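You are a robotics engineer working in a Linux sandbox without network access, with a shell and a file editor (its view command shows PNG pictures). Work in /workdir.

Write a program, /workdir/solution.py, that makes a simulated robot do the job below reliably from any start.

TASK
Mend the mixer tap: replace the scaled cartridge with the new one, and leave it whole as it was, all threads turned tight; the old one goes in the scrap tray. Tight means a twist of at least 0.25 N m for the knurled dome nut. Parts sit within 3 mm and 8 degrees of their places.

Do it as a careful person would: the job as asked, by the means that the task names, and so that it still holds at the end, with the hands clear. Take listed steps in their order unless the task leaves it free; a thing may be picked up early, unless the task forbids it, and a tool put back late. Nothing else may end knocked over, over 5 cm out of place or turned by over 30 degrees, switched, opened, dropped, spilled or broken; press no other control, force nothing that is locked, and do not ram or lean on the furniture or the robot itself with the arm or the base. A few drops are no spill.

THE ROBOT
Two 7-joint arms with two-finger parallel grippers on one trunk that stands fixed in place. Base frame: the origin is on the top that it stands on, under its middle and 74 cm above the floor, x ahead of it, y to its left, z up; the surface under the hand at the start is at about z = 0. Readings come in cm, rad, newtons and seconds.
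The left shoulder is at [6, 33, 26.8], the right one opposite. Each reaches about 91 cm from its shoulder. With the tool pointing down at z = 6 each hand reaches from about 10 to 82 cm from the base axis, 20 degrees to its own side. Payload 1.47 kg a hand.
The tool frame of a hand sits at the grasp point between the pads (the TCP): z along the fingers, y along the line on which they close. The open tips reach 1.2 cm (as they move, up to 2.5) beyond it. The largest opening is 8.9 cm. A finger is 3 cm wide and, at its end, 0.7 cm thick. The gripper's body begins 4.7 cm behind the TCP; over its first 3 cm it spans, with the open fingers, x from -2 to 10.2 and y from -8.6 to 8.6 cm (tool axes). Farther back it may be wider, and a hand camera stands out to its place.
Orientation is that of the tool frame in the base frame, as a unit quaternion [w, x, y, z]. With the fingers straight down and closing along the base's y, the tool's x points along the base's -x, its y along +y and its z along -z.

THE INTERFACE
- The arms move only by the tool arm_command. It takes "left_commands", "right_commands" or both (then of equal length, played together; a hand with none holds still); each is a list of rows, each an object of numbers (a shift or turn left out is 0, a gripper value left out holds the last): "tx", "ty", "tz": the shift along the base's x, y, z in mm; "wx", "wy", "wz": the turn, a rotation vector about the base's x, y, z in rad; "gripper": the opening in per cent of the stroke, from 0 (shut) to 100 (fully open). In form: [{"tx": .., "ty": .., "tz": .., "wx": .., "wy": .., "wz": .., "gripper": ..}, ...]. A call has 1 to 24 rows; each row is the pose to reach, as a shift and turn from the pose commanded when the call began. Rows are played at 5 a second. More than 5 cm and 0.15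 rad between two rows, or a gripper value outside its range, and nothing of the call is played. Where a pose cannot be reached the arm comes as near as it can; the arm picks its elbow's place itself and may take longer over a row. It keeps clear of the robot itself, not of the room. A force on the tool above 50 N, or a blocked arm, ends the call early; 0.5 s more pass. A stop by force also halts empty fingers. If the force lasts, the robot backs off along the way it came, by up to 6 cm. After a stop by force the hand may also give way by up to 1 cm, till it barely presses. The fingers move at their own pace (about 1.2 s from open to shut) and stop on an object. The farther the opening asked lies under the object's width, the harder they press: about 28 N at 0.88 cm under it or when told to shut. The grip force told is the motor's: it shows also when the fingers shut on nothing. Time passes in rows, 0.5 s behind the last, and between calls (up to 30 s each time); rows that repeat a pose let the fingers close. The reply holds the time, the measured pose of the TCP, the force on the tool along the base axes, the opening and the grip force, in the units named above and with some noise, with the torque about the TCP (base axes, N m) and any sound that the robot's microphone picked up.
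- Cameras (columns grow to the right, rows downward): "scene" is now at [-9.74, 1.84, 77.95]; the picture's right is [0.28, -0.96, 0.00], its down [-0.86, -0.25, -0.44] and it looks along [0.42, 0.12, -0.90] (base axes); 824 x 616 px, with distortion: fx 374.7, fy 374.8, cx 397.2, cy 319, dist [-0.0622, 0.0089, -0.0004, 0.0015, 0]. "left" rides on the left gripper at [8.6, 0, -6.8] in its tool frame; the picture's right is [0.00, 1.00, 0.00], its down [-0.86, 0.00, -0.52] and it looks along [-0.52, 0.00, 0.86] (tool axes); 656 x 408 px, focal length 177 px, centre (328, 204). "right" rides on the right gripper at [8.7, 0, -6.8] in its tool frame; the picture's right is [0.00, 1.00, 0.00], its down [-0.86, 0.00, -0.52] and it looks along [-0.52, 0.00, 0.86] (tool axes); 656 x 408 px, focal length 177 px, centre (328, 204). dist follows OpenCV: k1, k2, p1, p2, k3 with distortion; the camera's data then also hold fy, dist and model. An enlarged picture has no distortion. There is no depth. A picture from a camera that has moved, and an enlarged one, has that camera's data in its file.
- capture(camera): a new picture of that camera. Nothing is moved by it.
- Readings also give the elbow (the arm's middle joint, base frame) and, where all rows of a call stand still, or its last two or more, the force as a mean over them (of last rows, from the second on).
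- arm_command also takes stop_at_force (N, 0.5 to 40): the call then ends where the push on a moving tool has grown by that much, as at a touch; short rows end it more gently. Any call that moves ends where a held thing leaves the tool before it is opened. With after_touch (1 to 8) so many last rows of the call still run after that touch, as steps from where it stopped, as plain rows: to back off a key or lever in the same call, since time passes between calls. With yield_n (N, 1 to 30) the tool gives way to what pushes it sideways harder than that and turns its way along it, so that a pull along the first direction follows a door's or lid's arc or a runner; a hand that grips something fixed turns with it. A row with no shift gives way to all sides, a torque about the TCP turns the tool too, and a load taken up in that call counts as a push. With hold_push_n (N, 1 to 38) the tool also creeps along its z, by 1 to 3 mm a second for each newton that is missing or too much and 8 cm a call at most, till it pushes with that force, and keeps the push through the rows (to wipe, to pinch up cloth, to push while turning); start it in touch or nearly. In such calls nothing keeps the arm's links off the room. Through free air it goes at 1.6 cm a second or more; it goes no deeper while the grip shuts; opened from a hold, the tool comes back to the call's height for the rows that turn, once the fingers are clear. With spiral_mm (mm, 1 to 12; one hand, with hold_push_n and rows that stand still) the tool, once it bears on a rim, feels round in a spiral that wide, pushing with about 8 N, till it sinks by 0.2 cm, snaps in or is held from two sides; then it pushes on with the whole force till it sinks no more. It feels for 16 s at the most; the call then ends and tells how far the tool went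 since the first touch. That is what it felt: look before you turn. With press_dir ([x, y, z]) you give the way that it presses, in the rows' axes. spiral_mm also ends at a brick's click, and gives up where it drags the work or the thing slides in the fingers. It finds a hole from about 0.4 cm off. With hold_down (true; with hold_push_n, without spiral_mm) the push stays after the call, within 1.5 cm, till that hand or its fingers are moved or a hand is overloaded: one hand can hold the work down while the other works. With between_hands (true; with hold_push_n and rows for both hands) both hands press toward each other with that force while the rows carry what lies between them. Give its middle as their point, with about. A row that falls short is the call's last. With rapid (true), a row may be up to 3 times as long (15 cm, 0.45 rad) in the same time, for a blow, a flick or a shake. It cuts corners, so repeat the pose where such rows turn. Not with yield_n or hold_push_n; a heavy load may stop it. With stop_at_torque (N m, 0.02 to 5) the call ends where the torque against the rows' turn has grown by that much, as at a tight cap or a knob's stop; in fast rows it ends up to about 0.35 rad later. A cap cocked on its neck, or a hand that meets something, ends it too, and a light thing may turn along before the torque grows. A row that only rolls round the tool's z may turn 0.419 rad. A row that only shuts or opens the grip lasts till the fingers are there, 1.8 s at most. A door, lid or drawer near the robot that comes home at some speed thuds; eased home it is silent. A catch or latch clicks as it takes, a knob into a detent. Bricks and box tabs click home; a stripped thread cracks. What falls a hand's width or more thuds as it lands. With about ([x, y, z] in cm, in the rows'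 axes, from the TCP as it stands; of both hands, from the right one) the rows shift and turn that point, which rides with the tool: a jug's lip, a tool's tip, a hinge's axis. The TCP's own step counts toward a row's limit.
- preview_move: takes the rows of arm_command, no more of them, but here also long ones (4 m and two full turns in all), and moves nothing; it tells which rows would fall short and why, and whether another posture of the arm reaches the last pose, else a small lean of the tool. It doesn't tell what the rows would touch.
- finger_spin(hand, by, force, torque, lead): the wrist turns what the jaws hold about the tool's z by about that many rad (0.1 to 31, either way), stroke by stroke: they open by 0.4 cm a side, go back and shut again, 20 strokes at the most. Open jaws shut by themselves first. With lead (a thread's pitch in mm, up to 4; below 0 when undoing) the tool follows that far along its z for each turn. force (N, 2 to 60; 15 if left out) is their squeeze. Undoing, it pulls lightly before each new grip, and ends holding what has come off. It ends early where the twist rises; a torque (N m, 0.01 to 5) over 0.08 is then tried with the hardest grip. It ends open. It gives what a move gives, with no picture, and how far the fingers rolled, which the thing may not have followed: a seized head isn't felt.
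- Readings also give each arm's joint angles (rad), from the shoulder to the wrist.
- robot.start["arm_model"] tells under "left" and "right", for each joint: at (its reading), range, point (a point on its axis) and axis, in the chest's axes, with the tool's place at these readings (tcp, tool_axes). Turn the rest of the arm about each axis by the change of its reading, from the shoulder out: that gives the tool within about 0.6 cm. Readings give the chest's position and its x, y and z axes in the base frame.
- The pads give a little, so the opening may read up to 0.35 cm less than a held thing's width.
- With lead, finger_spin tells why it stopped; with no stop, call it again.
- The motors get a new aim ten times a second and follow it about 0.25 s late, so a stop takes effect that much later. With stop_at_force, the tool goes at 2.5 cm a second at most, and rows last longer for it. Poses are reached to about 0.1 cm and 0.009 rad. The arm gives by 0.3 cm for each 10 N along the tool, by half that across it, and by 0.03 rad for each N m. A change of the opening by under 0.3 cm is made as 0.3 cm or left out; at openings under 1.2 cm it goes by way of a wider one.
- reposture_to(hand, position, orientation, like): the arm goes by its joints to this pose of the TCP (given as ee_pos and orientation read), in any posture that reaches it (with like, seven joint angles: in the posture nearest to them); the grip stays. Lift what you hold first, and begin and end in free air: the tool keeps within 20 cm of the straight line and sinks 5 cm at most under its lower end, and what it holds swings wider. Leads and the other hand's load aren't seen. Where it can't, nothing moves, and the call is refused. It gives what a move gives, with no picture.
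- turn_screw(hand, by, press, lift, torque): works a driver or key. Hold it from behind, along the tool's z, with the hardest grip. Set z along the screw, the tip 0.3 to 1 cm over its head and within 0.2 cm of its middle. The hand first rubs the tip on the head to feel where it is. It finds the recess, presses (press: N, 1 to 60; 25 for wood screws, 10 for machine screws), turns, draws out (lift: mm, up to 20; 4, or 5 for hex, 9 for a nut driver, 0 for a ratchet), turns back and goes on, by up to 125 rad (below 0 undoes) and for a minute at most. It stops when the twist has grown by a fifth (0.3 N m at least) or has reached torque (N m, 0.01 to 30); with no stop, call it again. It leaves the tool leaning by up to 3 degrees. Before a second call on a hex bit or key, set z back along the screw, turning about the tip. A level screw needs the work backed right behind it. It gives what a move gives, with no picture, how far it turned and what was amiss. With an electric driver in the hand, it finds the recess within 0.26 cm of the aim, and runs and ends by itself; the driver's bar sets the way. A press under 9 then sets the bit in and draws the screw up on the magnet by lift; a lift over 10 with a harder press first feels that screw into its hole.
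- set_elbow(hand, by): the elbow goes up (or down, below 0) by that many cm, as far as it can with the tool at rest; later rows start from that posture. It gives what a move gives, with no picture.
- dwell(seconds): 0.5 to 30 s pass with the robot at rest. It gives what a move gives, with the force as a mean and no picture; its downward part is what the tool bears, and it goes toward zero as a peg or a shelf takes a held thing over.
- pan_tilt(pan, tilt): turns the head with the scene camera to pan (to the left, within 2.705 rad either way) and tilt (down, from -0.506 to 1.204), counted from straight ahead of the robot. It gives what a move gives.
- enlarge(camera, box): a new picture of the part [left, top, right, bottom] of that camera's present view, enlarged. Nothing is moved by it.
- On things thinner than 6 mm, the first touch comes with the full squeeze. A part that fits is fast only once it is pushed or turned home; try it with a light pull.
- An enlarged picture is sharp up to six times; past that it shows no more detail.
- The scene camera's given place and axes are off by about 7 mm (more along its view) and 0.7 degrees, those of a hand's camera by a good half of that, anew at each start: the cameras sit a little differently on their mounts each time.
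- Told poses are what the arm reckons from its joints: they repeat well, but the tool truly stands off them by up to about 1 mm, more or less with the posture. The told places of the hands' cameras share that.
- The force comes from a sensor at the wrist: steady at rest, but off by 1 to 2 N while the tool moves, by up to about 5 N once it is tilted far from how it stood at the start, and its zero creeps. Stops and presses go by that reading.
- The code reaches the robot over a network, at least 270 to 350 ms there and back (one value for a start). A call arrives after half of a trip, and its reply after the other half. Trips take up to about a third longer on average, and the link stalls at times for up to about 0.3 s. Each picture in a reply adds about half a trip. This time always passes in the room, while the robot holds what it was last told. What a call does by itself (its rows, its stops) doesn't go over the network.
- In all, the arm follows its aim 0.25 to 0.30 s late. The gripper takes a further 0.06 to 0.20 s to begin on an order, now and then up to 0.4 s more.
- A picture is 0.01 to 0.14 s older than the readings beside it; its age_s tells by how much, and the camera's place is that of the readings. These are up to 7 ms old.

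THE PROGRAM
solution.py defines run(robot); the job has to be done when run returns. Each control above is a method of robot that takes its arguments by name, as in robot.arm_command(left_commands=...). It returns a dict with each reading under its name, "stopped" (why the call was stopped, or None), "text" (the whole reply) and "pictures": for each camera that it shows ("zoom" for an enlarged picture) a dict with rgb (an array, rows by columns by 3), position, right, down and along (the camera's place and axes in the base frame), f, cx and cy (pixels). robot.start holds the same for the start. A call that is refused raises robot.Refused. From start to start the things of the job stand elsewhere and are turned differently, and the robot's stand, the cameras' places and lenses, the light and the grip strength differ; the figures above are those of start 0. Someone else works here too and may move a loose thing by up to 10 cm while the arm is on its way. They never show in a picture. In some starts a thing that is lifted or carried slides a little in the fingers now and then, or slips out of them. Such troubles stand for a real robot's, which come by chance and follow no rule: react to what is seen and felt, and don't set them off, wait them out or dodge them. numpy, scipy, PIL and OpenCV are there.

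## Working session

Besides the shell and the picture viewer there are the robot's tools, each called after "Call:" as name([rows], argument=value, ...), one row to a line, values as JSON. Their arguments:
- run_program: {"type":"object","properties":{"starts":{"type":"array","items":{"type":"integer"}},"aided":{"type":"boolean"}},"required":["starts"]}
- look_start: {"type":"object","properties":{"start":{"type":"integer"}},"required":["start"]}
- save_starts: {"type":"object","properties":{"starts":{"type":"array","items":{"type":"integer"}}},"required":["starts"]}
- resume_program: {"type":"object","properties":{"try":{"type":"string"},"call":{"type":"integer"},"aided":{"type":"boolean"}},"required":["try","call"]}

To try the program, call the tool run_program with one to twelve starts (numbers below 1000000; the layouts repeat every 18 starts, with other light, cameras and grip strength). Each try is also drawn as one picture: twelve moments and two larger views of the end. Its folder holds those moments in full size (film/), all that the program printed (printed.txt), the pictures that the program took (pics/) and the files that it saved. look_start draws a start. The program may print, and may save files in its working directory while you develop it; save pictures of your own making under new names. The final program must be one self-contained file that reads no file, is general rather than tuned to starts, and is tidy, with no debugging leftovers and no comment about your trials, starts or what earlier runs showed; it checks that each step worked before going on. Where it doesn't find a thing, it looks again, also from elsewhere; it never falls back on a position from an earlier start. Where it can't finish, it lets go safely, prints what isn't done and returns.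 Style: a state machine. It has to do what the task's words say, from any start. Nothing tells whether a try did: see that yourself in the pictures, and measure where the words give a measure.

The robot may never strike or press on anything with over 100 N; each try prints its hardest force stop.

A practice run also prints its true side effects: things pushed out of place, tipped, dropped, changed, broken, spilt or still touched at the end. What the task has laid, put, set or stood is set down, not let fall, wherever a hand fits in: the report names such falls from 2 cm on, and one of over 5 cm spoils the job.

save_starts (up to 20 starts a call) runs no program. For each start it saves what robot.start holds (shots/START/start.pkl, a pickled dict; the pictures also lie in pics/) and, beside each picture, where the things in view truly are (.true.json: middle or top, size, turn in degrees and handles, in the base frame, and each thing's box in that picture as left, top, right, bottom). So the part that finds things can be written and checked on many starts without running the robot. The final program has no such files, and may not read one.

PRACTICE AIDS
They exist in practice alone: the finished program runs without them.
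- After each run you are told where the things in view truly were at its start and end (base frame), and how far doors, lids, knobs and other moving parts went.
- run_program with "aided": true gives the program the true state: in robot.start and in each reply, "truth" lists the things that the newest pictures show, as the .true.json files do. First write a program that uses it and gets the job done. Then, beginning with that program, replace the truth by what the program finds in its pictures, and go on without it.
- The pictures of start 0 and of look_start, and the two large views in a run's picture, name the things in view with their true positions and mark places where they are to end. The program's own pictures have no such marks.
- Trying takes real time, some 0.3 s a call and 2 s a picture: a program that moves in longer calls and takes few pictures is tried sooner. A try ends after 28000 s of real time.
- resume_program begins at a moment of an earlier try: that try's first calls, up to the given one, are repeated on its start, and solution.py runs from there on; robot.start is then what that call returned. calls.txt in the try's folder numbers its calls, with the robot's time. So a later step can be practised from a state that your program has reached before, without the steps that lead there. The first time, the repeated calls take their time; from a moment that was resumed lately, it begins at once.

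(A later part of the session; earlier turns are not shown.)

```bash
cd /workdir; cat src/e_plan.py
```

```text
# ---------------------------------------------------------------- grips

HOVER = 4.5
SPARE_OPENING = 1.8
MOST_LEAN = 1.15
LYING = 1.5


class Grip(NamedTuple):
    """A way to hold a part: the tool's pose in its frame. A square grip is the one for fitting it to the tap."""

    tool: np.ndarray
    width: float
    cost: float = 0.0
    square: bool = False


def grips_at(centre, width, costs, fits=False, frame=np.eye(4)):
    """Grips from all sides on a place of a part; costs are by the turn of the closing line, in degrees."""
    grips = []
    for (yaw, cost), pitch in itertools.product(costs.items(), np.arange(-180, 180, 7.5)):
        towards = shift(*centre) @ frame @ turn(z=np.radians(yaw)) @ DOWN @ turn(y=np.radians(pitch))
        for aside, depth, extra in ((0, 1.0, 0), (0, 0.55, 0.7), (-0.8, 0.55, 1.5), (0.8, 0.55, 1.5)):
            grips.append(Grip(towards @ shift(x=aside, z=depth - tip_reach(width)), width, cost + extra,
                              fits and pitch == 0 and extra == 0))
    return grips


def cartridge_grips():
    return (grips_at((0, 0, 5.5), 1.0, {90: 0, -90: 0, 0: 0.6, 180: 0.6}, fits=True)
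            + grips_at((0, 0, 5.5), 1.25, {yaw: 4.0 for yaw in range(0, 360, 30) if yaw % 90})
            + grips_at((0, 0, 1.5), 3.5, dict.fromkeys(range(0, 360, 30), 3.0)))


GRIPS = {"lever": grips_at((0, 0, 1.35), 3.8, {side + yaw: 0.05 * abs(yaw) for side in (-90, 90)
                                              for yaw in range(-30, 31, 15)}, fits=True)
         + grips_at((0, -4.2, 2.55), 2.1, {90: 4.0, -90: 4.0})
         + grips_at((0, -4.2, 2.55), 0.72, {90: 4.0, -90: 4.0}, frame=turn(x=-0.12) @ turn(y=np.pi / 2)),
         "nut": grips_at((0, 0, 1.35), 5.25, dict.fromkeys(range(0, 360, 15), 0.0), fits=True),
         "old": cartridge_grips()}
GRIPS["new"] = GRIPS["old"]


def lean_of(tool):
    return np.arccos(np.clip(-tool[..., 2, 2], -1.0, 1.0))


def clears_ground(tools, width, level=0.0):
    """Whether the hand stays off the ground at some poses, both open and shut on a width."""
    balls = np.r_[finger_balls(width), finger_balls(width + SPARE_OPENING), PALM_BALLS + [0, 0, 0, 0.5]]
    return (tools[..., 2, :3] @ balls[:, :3].T + tools[..., 2, 3:] - balls[:, 3]).min(-1) > level + 0.2


def fits_round(name, grip):
    """Whether the hand can come to a grip and shut with nothing but its pads touching the part."""
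    coming = [moved_balls(shift(z=-back), hand_balls(grip.width + SPARE_OPENING)) for back in (0, 1.2, 2.4, 3.6)]
    balls = moved_balls(grip.tool, np.vstack(coming + [finger_balls(grip.width + 0.4)]))
    return SHAPES[name].gap(balls[:, :3], balls[:, 3]) > 0


def stance(name, grip):
    """The most upright pose on the ground from which a part in a grip rights itself or lies still; or None."""
    tilts, axis = np.radians(np.arange(0, 181, 3)), unit(np.cross(grip.tool[:3, 2], [0, 0, -1.0]))
    poses = np.tile(np.eye(4), (len(tilts), 1, 1))
    poses[:, :3, :3] = Rotation.from_rotvec(np.outer(tilts, axis)).as_matrix()
    poses[:, 2, 3] = -(poses[:, 2, :3] @ SHAPES[name].corners.T).min(1)
    heights, tools = poses[:, 2] @ [*MASS_CENTRE[name], 1], poses @ grip.tool
    rights_itself = np.logical_and.accumulate((np.gradient(heights, tilts) > 0.3) | (tilts < 0.45)) & (tilts < LYING)
    lies_still = heights <= ndimage.minimum_filter1d(heights, 3)
    good = (rights_itself | lies_still) & (lean_of(tools) < MOST_LEAN) & clears_ground(tools, grip.width)
    return SHAPES[name].grounded(poses[good.argmax()]) if good.any() else None


def righting_cost(name, grip):
    """How far a part is from standing when it is let go from a grip; None if it cannot be set down so."""
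    pose = stance(name, grip)
    if pose is None:
        return None
    return 6 * tilt_of(pose) + carry(pose, MASS_CENTRE[name])[2] + 15 * (tilt_of(pose) > LYING)


def level_stance(name, pose):
    """The pose on the ground, upright or lying, that is nearest to a pose."""
    axis = unit(np.cross(pose[:3, 2], [0, 0, 1.0]))
    return SHAPES[name].grounded(turn(*axis * wrapped(tilt_of(pose), np.pi / 2)) @ pose)


# ---------------------------------------------------------------- the room

class Misfit(NamedTuple):
    aside: float
    up: float
    tilt: float
    yaw: float

    def within(self, up):
        return self.aside < 0.28 and self.up < up and self.tilt < 0.07 + 0.1 * up and abs(self.yaw) < 0.11


class Room:
    """What is known of the table and of the things on it, and where a hand may go."""

    def __init__(self, arms):
        self.arms, self.mat, self.poses, self.last_seen = arms, Mat(), {}, {}

    def set_tap(self, pose):
        """Notes the pose of the tap while it is still whole."""
        self.poses["tap"] = pose
        self.poses.update({name: self.seat(name) for name in ("old", "nut", "lever")})

    def other(self, arm):
        return next(each for each in self.arms if each is not arm)

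    def seat(self, name):
        return self.poses["tap"] @ shift(z=SEAT_HEIGHT[name])

    def over_tap(self, pose, aside=2):
        return "tap" in self.poses and pose[2, 3] > 7 and np.hypot(*(pose - self.poses["tap"])[:2, 3]) < aside

    def on_tap(self, name):
        return self.over_tap(self.poses[name])

    def misfit(self, name):
        """How far a part on the tap is from its seat: aside, up, tilted and turned."""
        pose = inverse(self.seat(name)) @ self.poses[name]
        return Misfit(np.hypot(*pose[:2, 3]), pose[2, 3], tilt_of(pose), wrapped(yaw_of(pose), PERIOD[name]))

    def in_tray(self, name):
        middle = carry(inverse(self.poses["tray"]) @ self.poses[name], SHAPES[name].middle)
        return bool((np.abs(middle) < [5.5, 4.5, 4.5]).all())

    def neighbours(self, name):
        """The other loose things on the table that a thing may have knocked against."""
        centre = np.array([[*carry(self.poses[name], SHAPES[name].middle), 0]])
        return [other for other in LOOSE if other != name and other in self.poses and not self.on_tap(other)
                and SHAPES[other].gap(carry(inverse(self.poses[other]), centre[:, :3]), centre[:, 3], 9) < 8]

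    def ground(self, places, name):
        """Some places where a thing may lie: for a part they are raised on the tap's plate and in the tray."""
        places = np.array(places, float) * [1, 1, 0]
        for base, half, level in (("tap", (7, 6), PLATE_TOP), ("tray", (6, 5), TRAY_FLOOR)):
            if name in PARTS and base in self.poses:
                places[(np.abs(carry(inverse(self.poses[base]), places)[:, :2]) < half).all(1), 2] = level
        return places

    def open_mat(self, step):
        """Points on the mat, a step apart, but not at the feet of the arms."""
        places = self.mat.places(step)
        return places[np.all([arm.polar(places.T)[0] > 8 for arm in self.arms], axis=0)]

    def hider(self, *skip, without=None):
        """A test of which points the robot (without one arm) and the things (but some) hide from a view."""
        poses = {**self.poses, **{arm.held: arm.load_pose for arm in self.arms if arm.held}}
        things = [(SHAPES[name], inverse(pose), -1.5 if name == "leaflet" else 0.0)
                  for name, pose in poses.items() if name not in skip]
        robot = np.vstack([arm.foot if arm is without else arm.balls() for arm in self.arms])

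        def hidden(view, points):
            balls = robot[np.linalg.norm(robot[:, :3] - view.eye, axis=1) > robot[:, 3] + 1.5]
            rays, centres = points - view.eye, balls[:, :3] - view.eye
            lengths = np.linalg.norm(rays, axis=1, keepdims=True)
            ahead = rays @ centres.T / lengths
            misses = (centres ** 2).sum(1) - ahead ** 2 + (ahead - np.clip(ahead, 0, lengths)) ** 2
            covers = [(misses < balls[:, 3] ** 2).any(1)] + [solid.entry(view.eye, points) < 1 for solid in CAMERA_MAST]
            covers += [shape.hides(carry(into, view.eye), carry(into, points), depth) for shape, into, depth in things]
            return np.any(covers, axis=0)

        return hidden

    def gap(self, balls, skip=()):
        """The least distance of some balls from the things, and from the wall behind the table."""
        points, radii = balls[:, :3], balls[:, 3]
        gaps = [SHAPES[name].gap(carry(inverse(pose), points), radii)
                for name, pose in self.poses.items() if name not in skip]
        return min(gaps + [(self.mat.room_ahead(points) - radii).min()])

    def link_gap(self, arm, joints):
        return self.gap(arm.link_balls(joints))

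    def robot_gap(self, arm, balls, guarded=None):
        """The least distance of some balls at the end of one arm from the mast and, if need be larger, from the arms."""
        arms = np.vstack([each.foot if each is arm else each.balls() for each in self.arms])
        gaps = [(solid.distance(balls[:, :3]) - balls[:, 3]).min() for solid in CAMERA_MAST]
        return min(*gaps, ball_gap(balls if guarded is None else guarded, arms))

    def strain(self, arm, tool, opening, skip=()):
        """How awkward a pose of the hand is, from 0 up; None where it is out of reach or touches something."""
        fingers, palm = moved_balls(tool, finger_balls(opening)), moved_balls(tool, PALM_BALLS)
        gap = min(self.gap(fingers, skip), self.gap(palm) - 0.5)
        own = self.robot_gap(arm, np.r_[fingers, palm], moved_balls(tool, guard_balls(opening)))
        if gap < 0.2 or own < -0.8:
            return None
        joints = arm.posture(tool)
        if joints is None or (links := self.link_gap(arm, joints)) < 0.5:
            return None
        elbow, twist, wrist, roll = np.abs(joints[3:])
        excess = [2.5 - gap, 5 - own, 4 - links, elbow - 2.9, 1.35 - elbow, 0.3 - wrist, (0.7 - wrist) * twist,
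                  roll, roll - 2.0]
        return np.maximum(excess, 0) @ [1, 0.5, 0.5, 8, 4, 4, 10, 0.15, 3]

    def stage(self, arm, poses):
        """The first of some poses, as far as an arm may follow them before its elbow has to be put back on top."""
        for count, joints in enumerate(arm.course(poses)):
            if abs(joints[2]) > max(0.08, self.link_gap(arm, joints) / 8):
                return poses[:max(1, count)]
        return poses

    def links_pass(self, arm, poses):
        """Whether an arm can keep its elbow on top on a way, and its links off the things and the wall."""
        least = min(0.5, self.link_gap(arm, arm.joints) - 0.5)
        postures = itertools.dropwhile(lambda joints: joints is None, map(arm.posture, poses[::2]))
        return all(joints is not None and self.link_gap(arm, joints) > least for joints in postures)

    def path(self, arm, goal, opening, turning):
        """The poses up and across to over a goal, as low as is clear, and those down to it; or None."""
        start, level = arm.aim, arm.crossing(goal, turning)
        length = apart(level[0], level[-1])[0]

        def swept(poses, balls=arm.end_balls(opening)):
            return np.vstack([moved_balls(pose, balls) for pose in poses])

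        ends, sweep = swept([start, goal]), swept(level)
        at_ends = min(0.5, self.gap(ends) - 0.05)
        wanted = min(2.0, max(at_ends, 0.3 * length), self.gap(ends + [0, 0, 50, 0]) - 0.05)
        lowest = (8.0 if length > 4 else 3.0) - (sweep[:, 2] - sweep[:, 3]).min()
        slope = np.linspace(start[2, 3], goal[2, 3], len(level))
        for guard in (np.r_[guard_balls(opening), arm.load_balls()], arm.end_balls(opening)):
            own_at_ends = min(0.0, self.robot_gap(arm, ends, swept([start, goal], guard)) - 0.05)
            for height in np.arange(max(min(slope.max(), 24.0), lowest), 47.0, 1.5):
                across = [shift(z=max(height, z)) @ pose for z, pose in zip(slope, level)]
                sweep = swept(across)
                if self.gap(sweep) > wanted and self.robot_gap(arm, sweep, swept(across, guard)) > own_at_ends:
                    up, down = straight(start, across[0]), straight(across[-1], goal)
                    clear = self.gap(swept(up + down)) >= at_ends and self.links_pass(arm, across + down)
                    return (up + across[1:], down) if clear else None
        return None

    def retreats(self, arm, places):
        """High poses of a hand with their postures, those first at which the arm is far from the air over some places."""
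        def crowding(joints):
            balls = arm.balls_at(STROKE, *joints)[len(arm.foot):]
            balls = balls[balls[:, 3] > 3]
            gaps = np.linalg.norm(balls[:, None, :2] - np.array(places)[:, :2], axis=2) - balls[:, 3:]
            return np.exp(-gaps / 6).max(1).sum() + 0.05 * abs(joints[2]) + 10 * (self.gap(balls) < 3)

        options = []
        for reach, bearing in itertools.product((26, 36), np.radians(np.arange(-120, 121, 15))):
            tool = standing(*arm.shoulder[:2], 38, bearing) @ shift(x=reach) @ DOWN
            strain = self.strain(arm, tool, STROKE)
            if strain is not None:
                postures = (arm.posture(tool, swivel) for swivel in (0, -0.6, 0.6, -1.2, 1.2))
                joints = min((each for each in postures if each is not None), key=crowding)
                outside = self.mat.margin(place_of(tool)) == 0
                options.append((strain + 10 * crowding(joints) + 2 * outside + 0.02 * apart(tool, arm.aim)[0], (tool, joints)))
        return cheapest(options)

    def leeway(self, arm, name, place):
        """How much room there is round a place on the mat for a part, and over it for a hand."""
        column = np.array([(*place[:2], z, radius) for z, radius in ((2, 3.0), (9, 4.5), (16, 6.0), (34, 8.0))])
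        return min(self.gap(column[:3], [name]), self.robot_gap(arm, column) - 2, self.mat.margin(place) - 5)

    def free_spots(self, arm, name):
        """Places on the bare mat where an arm can stand a part and take it up again, roomy and near the tap first."""
        tap, options, spots = place_of(self.poses["tap"]), [], []
        for place in self.mat.places(2.0, tap, 50):
            reach = arm.polar(place)[0]
            if place[0] > 10 and 24 < reach < 60 and (gap := self.leeway(arm, name, place)) > 0:
                cost = 0.1 * np.linalg.norm(place - tap) + 0.6 * max(0, 6 - gap) + 0.2 * max(0, 30 - reach)
                options.append((cost, place))
        for place in cheapest(options):
            if all(np.linalg.norm(place - spot) > 3.5 for spot in spots):
                spots.append(place)
        return spots

    def tray_spots(self):
        return carry(self.poses["tray"], sorted(grid((0, -1.7, 1.7, -3.4, 3.4), (0, -2.4, 2.4), [TRAY_FLOOR]).tolist(),
                                                key=lambda spot: np.hypot(*spot[:2])))

    def placings(self, arm, name, grip, pose, spots, room):
        """The ways to set a part down on some spots in a stance, with some room round it, as (strain, pose)."""
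        hand_yaw = yaw_of(pose @ grip.tool)
        for spot in spots:
            bearing = arm.polar(spot)[1]
            options = []
            for roll in np.radians([0, 30, -30, 60, -60, 90, -90, 120, -120, 145, -145]):
                placed = standing(*spot, bearing + roll - hand_yaw) @ pose
                outline = moved_balls(placed, SHAPES[name].balls)
                outline[:, 2] = np.maximum(outline[:, 2], 1.5)
                if min(self.gap(outline, [name]), self.robot_gap(arm, outline)) > room:
                    strain = self.strain(arm, placed @ grip.tool, grip.width + SPARE_OPENING, [name])
                    if strain is not None and arm.posture(shift(z=6) @ placed @ grip.tool) is not None:
                        options.append((strain, placed))
            yield from sorted(options, key=lambda option: option[0])[:3]

    def seatings(self, arm, name, grip):
        """The ways to fit a part to the tap with a grip, as (strain, pose)."""
        seats = [self.seat(name) @ turn(z=angle) for angle in ALIKE_TURNS[name]]
        for seat in sorted(seats, key=lambda seat: abs(arm.roll(seat @ grip.tool))):
            strain = self.strain(arm, seat @ grip.tool, grip.width + SPARE_OPENING, PARTS)
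            if strain is not None:
                yield strain, seat

    def grips(self, arm, name, pose, rate):
        """The grips by which an arm can take a part at a pose, the best first; rate(grip) is a further cost, or None."""
        grips, askew = GRIPS[name], 0.3 + np.sin(tilt_of(pose)) * self.over_tap(pose, 6)
        tools, widths = pose @ np.array([grip.tool for grip in grips]), np.array([grip.width for grip in grips])
        usable = (lean_of(tools) < MOST_LEAN) & (np.abs(tools[:, 2, 1]) < askew)
        for width in np.unique(widths):
            usable[widths == width] &= clears_ground(tools[widths == width], width)

        def access(grip):
            tool = pose @ grip.tool
            if not fits_round(name, grip) or arm.posture(tool @ shift(z=-HOVER)) is None:
                return None
            return self.strain(arm, tool, grip.width + SPARE_OPENING, [name])

        return cheapest_by_stages(((grips[i].cost + 3 * lean_of(tools[i]) + 2 * abs(tools[i, 2, 1]), grips[i])
                                   for i in np.flatnonzero(usable)), rate, access)

    def slides(self, arm, name):
        """The shifts by which a part can slide to where there is more room, the best first."""
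        pose, options = self.poses[name], []
        centre, outline = carry(pose, MASS_CENTRE[name]), moved_balls(shift(z=0.3) @ pose, SHAPES[name].balls)
        for way in np.vstack([circle(length, count=12) for length in (2.5, 5, 7.5, 10)]):
            swept = np.vstack([outline + [*share * way, 0] for share in (0.25, 0.5, 0.75, 1)])
            gain = self.leeway(arm, name, centre + way) - self.leeway(arm, name, centre)
            if gain > 0.5 and min(self.gap(swept, [name]), self.robot_gap(arm, swept)) > -0.3:
                options.append((0.1 * np.linalg.norm(way) - gain, way))
        return cheapest(options)

    def shoves(self, arm, name, way):
        """The poses from which the shut fingers can push a part along a way, the most upright first."""
        pose, fingers = self.poses[name], finger_balls(0)
        centre = carry(pose, MASS_CENTRE[name])
        leans = np.vstack([np.zeros(3)] + [circle(lean, count=8) for lean in (0.4, 0.75, 1.05)])
        heights = sorted({max(level + 0.5, centre[2] - 1.3) for level in (0, PLATE_TOP)})

        def is_free(tool):
            return SHAPES[name].gap(carry(inverse(pose) @ tool, fingers[:, :3]), fingers[:, 3]) > 0.4

        for lean, roll, height in itertools.product(leans, np.radians([90, -90, 0, 180]), heights):
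            tool = turn(*lean) @ turn(z=np.arctan2(way[1], way[0]) + roll) @ DOWN @ shift(z=-tip_reach(0))
            tool = shift(*centre[:2], height - (moved_balls(tool, fingers) @ [0, 0, 1, -1]).min()) @ tool
            start = next(filter(is_free, (shift(*-back * unit(way)) @ tool for back in np.arange(0, 12, 0.5))))
            if not is_free(tool) and clears_ground(start, 0) and self.strain(arm, start @ shift(z=-HOVER), 0) is not None:
                if all(self.strain(arm, shift(*share * way) @ start, 0, [name]) is not None for share in (1, 0.6, 0.3, 0)):
                    yield start
```

```bash
cd /workdir; cat src/g_hands.py
```

```text
# ---------------------------------------------------------------- handling

TRIES = 12
MOST_PUSH = 40.0
GIVE = 0.013


class Hands:
    """What the arms can do: go about, look for things, take parts, set them down and press them."""

    def __init__(self, link, room, eyes):
        self.link, self.room, self.eyes = link, room, eyes
        self.main, self.missed = room.arms[0], []

    # going about

    def check(self, arm, stopped=None):
        """Raises a setback where the load has gone or a move met something."""
        if arm.held and (arm.opening < arm.hold.width - 0.55 or "left the tool" in (stopped or "")):
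            name = arm.held
            self.link.call("dwell", seconds=2.0)
            if arm.opening < 0.4:
                self.room.last_seen[name], arm.held, arm.hold = arm.load_pose, None, None
                raise Setback(f"the {NAMES[name]} slipped out of the fingers")
            arm.hold = arm.hold._replace(width=arm.opening, square=False)
            raise Setback(f"the {NAMES[name]} shifted in the fingers")
        if stopped:
            raise Setback(f"a move was stopped: {stopped}")

    def move(self, arm, goal, step=3.0, **options):
        self.check(arm, arm.line(goal, step, **options))

    def feel(self, arm, goal, force, step=0.3):
        """Moves slowly toward a pose; tells whether something was met on the way."""
        stopped = arm.line(goal, step, stop_at_force=force)
        met = "as much as was asked" in (stopped or "")
        self.check(arm, None if met else stopped)
        return met

    def settle(self, arm, joints=None):
        gap = self.room.gap(moved_balls(arm.aim, arm.end_balls(arm.opening)))
        arm.settle(np.clip(gap / 2, 0.15, 1.5), joints)
        self.check(arm)

    def travel(self, arm, goal, opening=None, then=()):
        """Takes a hand to a pose, if there is a clear way and it can then go on to some more poses."""
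        for turning in ((0, 1), (0.5, 1), (0, 0.5)):
            legs = self.room.path(arm, goal, max(arm.opening, opening or 0), turning)
            if legs is not None and arm.can_follow([*legs[0], *legs[1], *then], opening):
                break
        else:
            return False
        for leg in legs:
            while stage := self.room.stage(arm, leg):
                self.check(arm, arm.play(stage, opening))
                self.settle(arm)
                leg = leg[len(stage):]
        if apart(arm.pose, goal)[0] > 0.5:
            raise Setback("the arm fell short of its goal")
        return True

    def travel_to_any(self, arm, goals, opening=None):
        return any(self.travel(arm, goal, opening) for goal in itertools.islice(goals, TRIES))

    def back_away(self, arm):
        """Shifts or rolls a hand that cannot be raised, toward where it has more room."""
        room, balls, guard = self.room, arm.end_balls(arm.opening), guard_balls(arm.opening)

        def room_over(tool):
            rising = np.vstack([moved_balls(shift(z=rise) @ tool, balls) for rise in (2, 4, 6, 9, 12)])
            return room.gap(rising), room.robot_gap(arm, moved_balls(tool, balls), moved_balls(tool, guard))

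        for _ in range(6):
            least = min(0.0, room.gap(moved_balls(arm.aim, balls)) - 0.05)
            if arm.aim[2, 3] > 30 or (room_over(arm.aim)[0] > least and arm.can_follow([shift(z=8) @ arm.aim])):
                return
            tools = [shift(*step) @ arm.aim for step in circle(1.5, count=8)]
            tools += [arm.aim @ turn(z=roll) for roll in (-0.4, 0.4)]
            tools = [tool for tool in tools if room.gap(moved_balls(tool, balls)) > least] + [arm.aim]
            arm.line(max(tools, key=lambda tool: np.minimum(room_over(tool), (0.5, 9)).sum()), 0.5, stop_at_force=5)

    def retire(self, arm, places):
        """Takes an arm up and out of the way of work at some places."""
        for tool, joints in self.room.retreats(arm, places)[:TRIES]:
            if self.travel(arm, tool, STROKE):
                self.settle(arm, joints)
                return

    # looking

    def go_look(self, arm, points, rolls, stand):
        """Brings a hand's camera to where it sees some points, at one of some rolls and near a stand from them."""
        centre, hidden = points.mean(0) * [1, 1, 0], self.room.hider(without=arm)
        options = []
        for (rank, roll), change in itertools.product(enumerate(rolls), grid((0, -6, 6, 14), (0, -6, 6), (0, 4, 9))):
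            tool = standing(*centre, arm.polar(centre)[1] + roll) @ shift(*change + stand) @ DOWN
            strain = self.room.strain(arm, tool, STROKE)
            if strain is not None and self.room.gap(moved_balls(tool, hand_balls(STROKE))) > 3:
                view = self.eyes.foreseen(arm.side, tool)
                seen = view.shows(view.project(points), 15) & ~hidden(view, points)
                options.append((strain + 8 * (1 - seen.mean()) + 0.2 * rank + 0.15 * np.linalg.norm(change), tool))
        return self.travel_to_any(arm, cheapest(options), STROKE)

    def outlooks(self, near):
        """Moves the cameras to one outlook after another, at first round a pose if there is one."""
        yield
        height = 28 if {"tap", "leaflet"} <= self.room.poses.keys() else 36
        other = self.room.other(self.main)
        areas = [] if near is None else [(self.main, place_of(near))]
        areas += [(arm, arm.shoulder + circle(32, count=6)[i]) for i in (0, 1, -1) for arm in (self.main, other)]
        for arm, centre in areas:
            self.link.call("pan_tilt", pan=float(np.arctan2(centre[1], centre[0] + 10)), tilt=1.1)
            for roll in (0.0, 2.0, -2.0):
                points = self.room.ground(centre + np.r_[circle(8, count=8), circle(16, count=8)], "tap")
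                if self.go_look(arm, points + [0, 0, 1.5], roll + np.array([0, 0.4, -0.4]), [10, 0, height]):
                    if height > 30:
                        self.room.mat.add(self.eyes.wide(arm.side))
                    yield
            if arm is other:
                self.retire(arm, [self.main.shoulder + [25, 0, 0], [25, 0, 0]])

    def inspect(self, name, pose, height):
        """What the working hand's camera shows of a thing near a pose, from a good place at some height."""
        points = carry(pose, SHAPES[name].points[::4])
        placed = self.go_look(self.main, points, np.radians([0, 45, -45, 90, -90, 135, -135]), [6, 0, height])
        merit, pose = self.eyes.examine(name, self.main.side, pose)
        return Sighting(merit if placed else 0.7 * merit, pose)

    def look_round(self, name, place, scans):
        """What the working hand's camera shows of a part near a place from several sides, or else in some scans."""
        points, closer = place + np.r_[circle(7, count=8), circle(2, count=8)], []
        for roll in (-2.0, 0.0, 2.0):
            if self.go_look(self.main, points, roll + np.array([0, 0.5, -0.5]), [4, 0, 25]):
                closer.append(self.eyes.scan(name, self.eyes.close_up(self.main.side, points, 1.5)))
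        searches = (closer + scans[::-1])[:3]
        swarm = Swarm(name, searches, place)
        single = self.eyes.examine(name, self.main.side, swarm.pose)
        if single.bears_out(swarm.pose):
            return Sighting(max(swarm.merit, single.merit) + 0.1, single.pose)
        return Sighting(swarm.merit * (len(searches) > 1), swarm.pose)

    def hunt(self, name, near):
        """Finds a lost part, however it lies: whatever shows that is not accounted for is looked at from all round."""
        middle, scans, tried = SHAPES[name].middle, [], []

        def fresh(place):
            return place is not None and all(np.linalg.norm((place - each)[:2]) > 3 for each in tried)

        for count, _ in enumerate(self.outlooks(near)):
            scans.append(self.eyes.scan(name, self.eyes.wide(self.main.side)))
            sighting, leads = self.eyes.seek(name, near), []
            if sighting.merit > FAINT and fresh(carry(sighting.pose, middle)):
                leads.append(carry(sighting.pose, middle))
                if (sighting := self.inspect(name, sighting.pose, 24)).merit > SURE:
                    return sighting.pose
            if count > 0:
                leads.append(self.eyes.oddest(scans[-4:], tried))
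            if count == 3:
                leads.append(place_of(self.room.seat("nut")))
            for place in filter(fresh, leads):
                sighting = self.look_round(name, place, scans)
                if sighting.merit > CREDIBLE:
                    return sighting.pose
                tried.append(place)
        raise Impasse(f"the {NAMES[name]} is nowhere to be seen")

    def search(self, name, near):
        """Looks for a thing everywhere and from many places."""
        if name in PARTS and self.main.side in self.eyes.calibrated:
            return self.hunt(name, near)
        for count, _ in enumerate(self.outlooks(near)):
            sighting = self.eyes.seek(name, near)
            if sighting.merit > max(CREDIBLE, 0.6 - 0.05 * count):
                return sighting.pose
        raise Impasse(f"the {NAMES[name]} is nowhere to be seen")

    def find(self, name, arm=None):
        """Measures a thing with an arm's camera where it should be, or else searches for it."""
        room = self.room
        expected = room.last_seen[name] = room.poses.pop(name, room.last_seen.get(name))
        self.note(name, self.eyes.examine(name, arm.side, expected) if arm else Sighting(0.0, expected), expected)

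    def look_at(self, name, height):
        """Takes the working hand to a good view of a thing, and measures it anew."""
        expected = self.room.poses[name]
        self.note(name, self.inspect(name, expected, height), expected)

    def note(self, name, sighting, expected):
        good = sighting.merit > CREDIBLE or sighting.bears_out(expected)
        self.room.poses[name] = sighting.pose if good else self.search(name, expected)

    def calibrate(self, arm, name):
        """Looks at the tap from all round with an arm's camera to learn how that is mounted; gives the tap's pose."""
        tap, shots = self.room.poses["tap"], []
        points = carry(tap, SHAPES[name].points[::3])
        for roll, stand in ((-1.9, (-2, 4, 23)), (-0.6, (5, -4, 25)), (0.6, (-2, -4, 23)), (1.9, (5, 4, 25))):
            if self.go_look(arm, points, roll + np.array([0, 0.3, -0.3, 0.6, -0.6]), stand):
                hidden = self.room.hider(*("tap", *PARTS) if name == "whole" else ["tap"])
                for area in (circle(8, 1.0), circle(3, SHAPES[name].corners[:, 2].max() - 1.5)):
                    shots.append((self.eyes.close_up(arm.side, carry(tap, area), 1.5), hidden))
        if len(shots) < 4:
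            raise Setback("the tap cannot be seen from enough sides")
        return self.eyes.calibrate(arm.side, SHAPES[name], shots)

    # taking

    def take(self, arm, name, rate):
        """Grips a part in the way that rates best, after a last look at it; tells whether there was a way."""
        for attempt in range(5):
            expected = self.room.poses[name]
            grips = self.room.grips(arm, name, expected, rate)
            for grip in itertools.islice((each for each in grips if self.untried(expected, each)), TRIES):
                tool = expected @ grip.tool
                if self.travel(arm, tool @ shift(z=-HOVER), grip.width + SPARE_OPENING, then=[tool]):
                    break
            else:
                return False
            seated = self.room.on_tap(name) and self.room.misfit(name).aside < 1e-6
            worth_a_look = attempt == 0 or (attempt == 1 and self.eyes.has_sight_of(arm, name))
            if worth_a_look and not seated and tilt_of(expected) < 0.45:
                self.find(name, arm)
            if alike(tool, self.room.poses[name] @ grip.tool, 0.6, 0.15) and apart(arm.aim, tool)[0] < HOVER + 1:
                self.close_on(arm, name, grip)
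                return True
        raise Setback(f"the {NAMES[name]} is not where it was seen")

    def untried(self, pose, grip):
        """Whether a grip is a square one, or unlike those that have missed."""
        return grip.square or not any(alike(pose @ grip.tool, tool, 1.0, 0.3) for tool in self.missed)

    def close_on(self, arm, name, grip):
        tool = self.room.poses[name] @ grip.tool
        self.move(arm, tool @ shift(z=-HOVER))
        met = self.feel(arm, tool, 6, step=1.0) and apart(arm.pose, tool)[0] > 0.25
        if not met:
            arm.grip(0)
        self.room.last_seen[name] = self.room.poses.pop(name)
        if met or not -0.4 < arm.opening - grip.width < (0.4 if grip.square else 0.6):
            self.missed.append(tool)
            arm.grip(grip.width + SPARE_OPENING)
            self.move(arm, tool @ shift(z=-HOVER))
            raise Setback(f"the fingers missed the {NAMES[name]}")
        arm.held, arm.hold = name, grip

    def lift(self, arm):
        """Raises the load, gently while it is on the tap."""
        name, pose = arm.held, arm.load_pose
        rise = CLEAR_HEIGHT[name] + 0.5 - pose[2, 3] if self.room.over_tap(pose) else 0.0
        if rise > 0 and self.feel(arm, shift(z=rise) @ arm.aim, 10 if name == "nut" else MOST_PUSH):
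            raise Setback(f"the {NAMES[name]} does not come off")
        self.move(arm, shift(z=1.0 if rise > 0 else 2.5) @ arm.aim, 1.0)

    # setting down

    def bring_over(self, arm, options, height):
        """Carries the load to some height over the best of some (strain, pose) within reach; gives that pose."""
        ranked = enumerate(itertools.islice(options, 3 * TRIES))
        for pose in cheapest((strain + 0.1 * rank, pose) for rank, (strain, pose) in ranked)[:TRIES]:
            tool = pose @ arm.hold.tool
            if self.travel(arm, shift(z=height) @ tool, then=[tool]):
                return pose
        raise Setback(f"there is no way to bring the {NAMES[arm.held]} to its place")

    def lower(self, arm, pose, free):
        """Lowers the load to a pose till it touches, by feel from some height on; gives the height that is left."""
        seen = self.eyes.measure_load(arm)
        tool = pose @ arm.hold.tool
        self.move(arm, shift(z=max(free, arm.aim[2, 3] - tool[2, 3])) @ tool)
        if seen:
            self.move(arm, shift(z=free) @ tool)
        self.feel(arm, shift(z=-1.0) @ tool, 4)
        return arm.pose[2, 3] - tool[2, 3]

    def release(self, arm):
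        """Opens the fingers and draws the hand back."""
        name, opening = arm.held, arm.opening + SPARE_OPENING
        self.room.poses[name], arm.held, arm.hold = arm.load_pose, None, None
        arm.grip(opening)
        self.move(arm, arm.aim @ shift(z=-HOVER), 1.5)

    def set_down(self, arm, pose, slack):
        """Lets the load go where it touches, if that is no higher over a pose than some slack."""
        name = arm.held
        if self.lower(arm, pose, 1.2 if arm.hold.square else slack + 0.4) > slack:
            raise Setback(f"something is in the way of the {NAMES[name]}")
        self.release(arm)
        self.find(name, arm)

    def park(self, arm, erect=True):
        """Sets the load on a bare place where the working hand can take it: as upright as can be, or as it lies."""
        name, grip = arm.held, arm.hold
        upright, level = stance(name, grip), level_stance(name, arm.load_pose)
        keep_level = upright is None or (not erect and clears_ground(level @ grip.tool, grip.width))
        pose = level if keep_level else upright
        spots = self.room.free_spots(self.main, name)
        for _ in range(4):
            options = self.room.placings(arm, name, grip, pose, spots, 2.5)
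            placed = self.bring_over(arm, ((strain + self.outlay(name, each), each) for strain, each in options), 7.5)
            under = carry(placed, SHAPES[name].corners[::3]) * [1, 1, 0]
            if self.eyes.shows_mat(arm.side, (under[:, None] + circle(1.5, count=4)).reshape(-1, 3)):
                self.set_down(arm, placed, 3.0)
                return
            spots = [spot for spot in spots if np.linalg.norm(spot[:2] - placed[:2, 3]) > 10]
        raise Setback(f"there is no bare place for the {NAMES[name]}")

    # getting a part into the right grip

    def outlay(self, name, pose):
        """What it would cost the working hand to right a part that is left lying at a pose."""
        if tilt_of(pose) < LYING:
            return 0.0
        grip = next(self.room.grips(self.main, name, pose, partial(righting_cost, name)), None)
        return 50.0 if grip is None else righting_cost(name, grip)

    def fetch(self, name, rate):
        """Takes a part up in the working hand, after standing it elsewhere or otherwise as long as no grip rates."""
        for _ in range(6):
            if self.take(self.main, name, rate):
                self.lift(self.main)
                return
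            self.rearrange(name)
        raise Setback(f"the {NAMES[name]} cannot be got into the right grip")

    def rearrange(self, name):
        """Gets a part to stand more upright or more in the open, with whichever hand can."""
        for action in (self.restand, self.shove):
            if action(self.main, name) or self.with_other_hand(action, name):
                if name not in self.room.poses:
                    self.find(name)
                return
        raise Setback(f"the {NAMES[name]} lies where no hand can get at it")

    def with_other_hand(self, action, name):
        other = self.room.other(self.main)
        places = [place_of(pose) for pose in self.room.poses.values()]
        self.retire(self.main, [place_of(self.room.poses[each]) for each in ("tap", name)])
        try:
            if other.side not in self.eyes.calibrated:
                self.calibrate(other, "tap")
            return action(other, name)
        finally:
            if not other.held:
                self.retire(other, places + [place_of(pose) for pose in self.room.poses.values()])

    def restand(self, arm, name):
        """Takes a part and parks it as upright as can be; tells whether there was a way."""
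        if not self.take(arm, name, partial(righting_cost, name)):
            return False
        self.lift(arm)
        self.park(arm)
        return True

    def shove(self, arm, name):
        """Pushes a part with the shut fingers to where there is more room; tells whether there was a way."""
        room = self.room
        for way in room.slides(arm, name):
            for start in itertools.islice(room.shoves(arm, name, way), 3):
                if self.travel(arm, start @ shift(z=-HOVER), 0, then=[start, shift(*way) @ start]):
                    room.last_seen[name] = shift(*way) @ room.poses.pop(name)
                    if not self.feel(arm, start, 6, step=1.0):
                        self.feel(arm, shift(*way) @ start, 10)
                    self.move(arm, arm.aim @ shift(z=-HOVER), 1.5)
                    return True
        return False

    # pressing

    def press(self, arm, enough):
        """Pushes down step by step, giving way sideways, till enough(push) holds or the push is as hard as is safe."""
        zero, felt = arm.force_at_rest(), np.zeros(3)
        for _ in range(30):
            if enough(felt[2]) or felt[2] > MOST_PUSH:
                break
            sink = np.clip(0.03 * (MOST_PUSH + 2 - felt[2]), 0.05, 0.25 if arm.held else 0.12)
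            self.check(arm, arm.play([shift(*GIVE * felt[:2], -sink) @ arm.aim] * 3))
            felt = arm.force - zero
        self.check(arm, arm.play([arm.pose] * 3))


# ---------------------------------------------------------------- turning the nut

PITCH, THREAD_LENGTH = 0.15, 0.6
MOST_TURNING = 45.0
SNUG_TWIST, ENOUGH_TWIST, FULL_TWIST = 0.1, 0.32, 0.42


class Strokes:
    """Turns the nut in the working hand by rolls of the wrist, following its thread, with a new grip for each roll."""

    def __init__(self, hands, way):
        self.hands, self.arm, self.way = hands, hands.main, way
        self.axis, self.opening, self.done, self.turned = self.arm.aim, self.arm.opening + 1.1, 0.0, 0.0
        self.first, self.last = -self.room_to_roll(-way), self.room_to_roll(way)

    def room_to_roll(self, way):
        arm, room, tools = self.arm, self.hands.room, []
        rolls = way * np.arange(0.2, 5.5, 0.2)
        rolled = [self.axis @ turn(z=-roll) for roll in rolls if abs(arm.roll(self.axis) + roll) < 2.55]
        for tool, joints in zip(rolled, arm.course(rolled)):
            if room.strain(arm, tool, self.opening) is None or room.link_gap(arm, joints) < 0.3:
                break
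            tools.append(tool)
        while tools and not arm.can_follow(tools, self.opening):
            del tools[-2:]
        return 0.2 * len(tools)

    def pose(self, done, turned):
        """The tool's pose when a stroke has gone so far, and the nut has been turned by so much in all."""
        rise = min(THREAD_LENGTH, turned * PITCH / (2 * np.pi))
        return shift(z=self.way * rise) @ self.axis @ turn(z=-self.way * done)

    def roll(self, goal, step, **options):
        """Rolls the wrist to a place in the stroke, with the nut if it is held; tells whether the twist stopped it."""
        if self.last - self.first < 0.55:
            raise Setback("the hand has no room to turn the dome nut")
        held, middle = bool(self.arm.held), (self.first + self.last) / 2
        gains = np.linspace(0, goal - self.done, 2 + int(abs(goal - self.done) / step))[1:]
        stopped = self.arm.play([self.pose(self.done + gain, self.turned + held * gain) for gain in gains], **options)
        done = middle + wrapped(self.way * (yaw_of(self.arm.aim) - yaw_of(self.axis)) - middle)
        self.done, self.turned = done, self.turned + held * (done - self.done)
        if stopped == "out of reach":
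            self.first, self.last = (self.first, done - 0.25) if gains[0] > 0 else (done + 0.25, self.last)
            return self.roll(np.clip(done, self.first, self.last), step)
        twisted = "torque grew" in (stopped or "")
        self.hands.check(self.arm, None if twisted else stopped)
        return twisted

    def grip_anew(self):
        arm, room, grip = self.arm, self.hands.room, self.arm.hold
        room.poses["nut"], arm.held, arm.hold = arm.load_pose, None, None
        arm.grip(self.opening)
        self.roll(self.first, 0.4)
        arm.grip(0)
        room.last_seen["nut"], arm.held, arm.hold = room.poses.pop("nut"), "nut", grip

    def undo(self):
        """Turns till a light pull, free of any side load, lifts the nut; tells whether it came to that."""
        arm = self.arm
        while self.turned < MOST_TURNING:
            self.roll(self.last, 0.4)
            self.hands.move(arm, shift(*GIVE * arm.force_at_rest()[:2]) @ arm.aim)
            if not self.hands.feel(arm, shift(z=1.0) @ arm.aim, 8, step=0.1):
                return True
            self.hands.move(arm, self.pose(self.done, self.turned))
            self.grip_anew()
        return False

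    def tighten(self):
        """Runs the nut down, then turns on in small steps till it is tight; gives the twist that it withstood."""
        zero = np.median([self.twist_at(self.done) for _ in range(3)])
        while self.turned < MOST_TURNING:
            twisted = self.roll(self.last, 0.07, stop_at_torque=0.2)
            if self.done > self.last - 0.35:
                self.grip_anew()
            elif twisted:
                twists = []
                while len(twists) < 3 or (SNUG_TWIST < np.median(twists[-3:]) < FULL_TWIST and len(twists) < 11):
                    twists.append(self.twist_at(self.done + 0.03) - zero)
                if (twist := np.median(twists[-5:] if len(twists) == 11 else twists[-3:])) > ENOUGH_TWIST:
                    return twist
        return 0.0

    def twist_at(self, goal):
        self.roll(goal, 0.1)
        return self.arm.reading("moment")[2]
```

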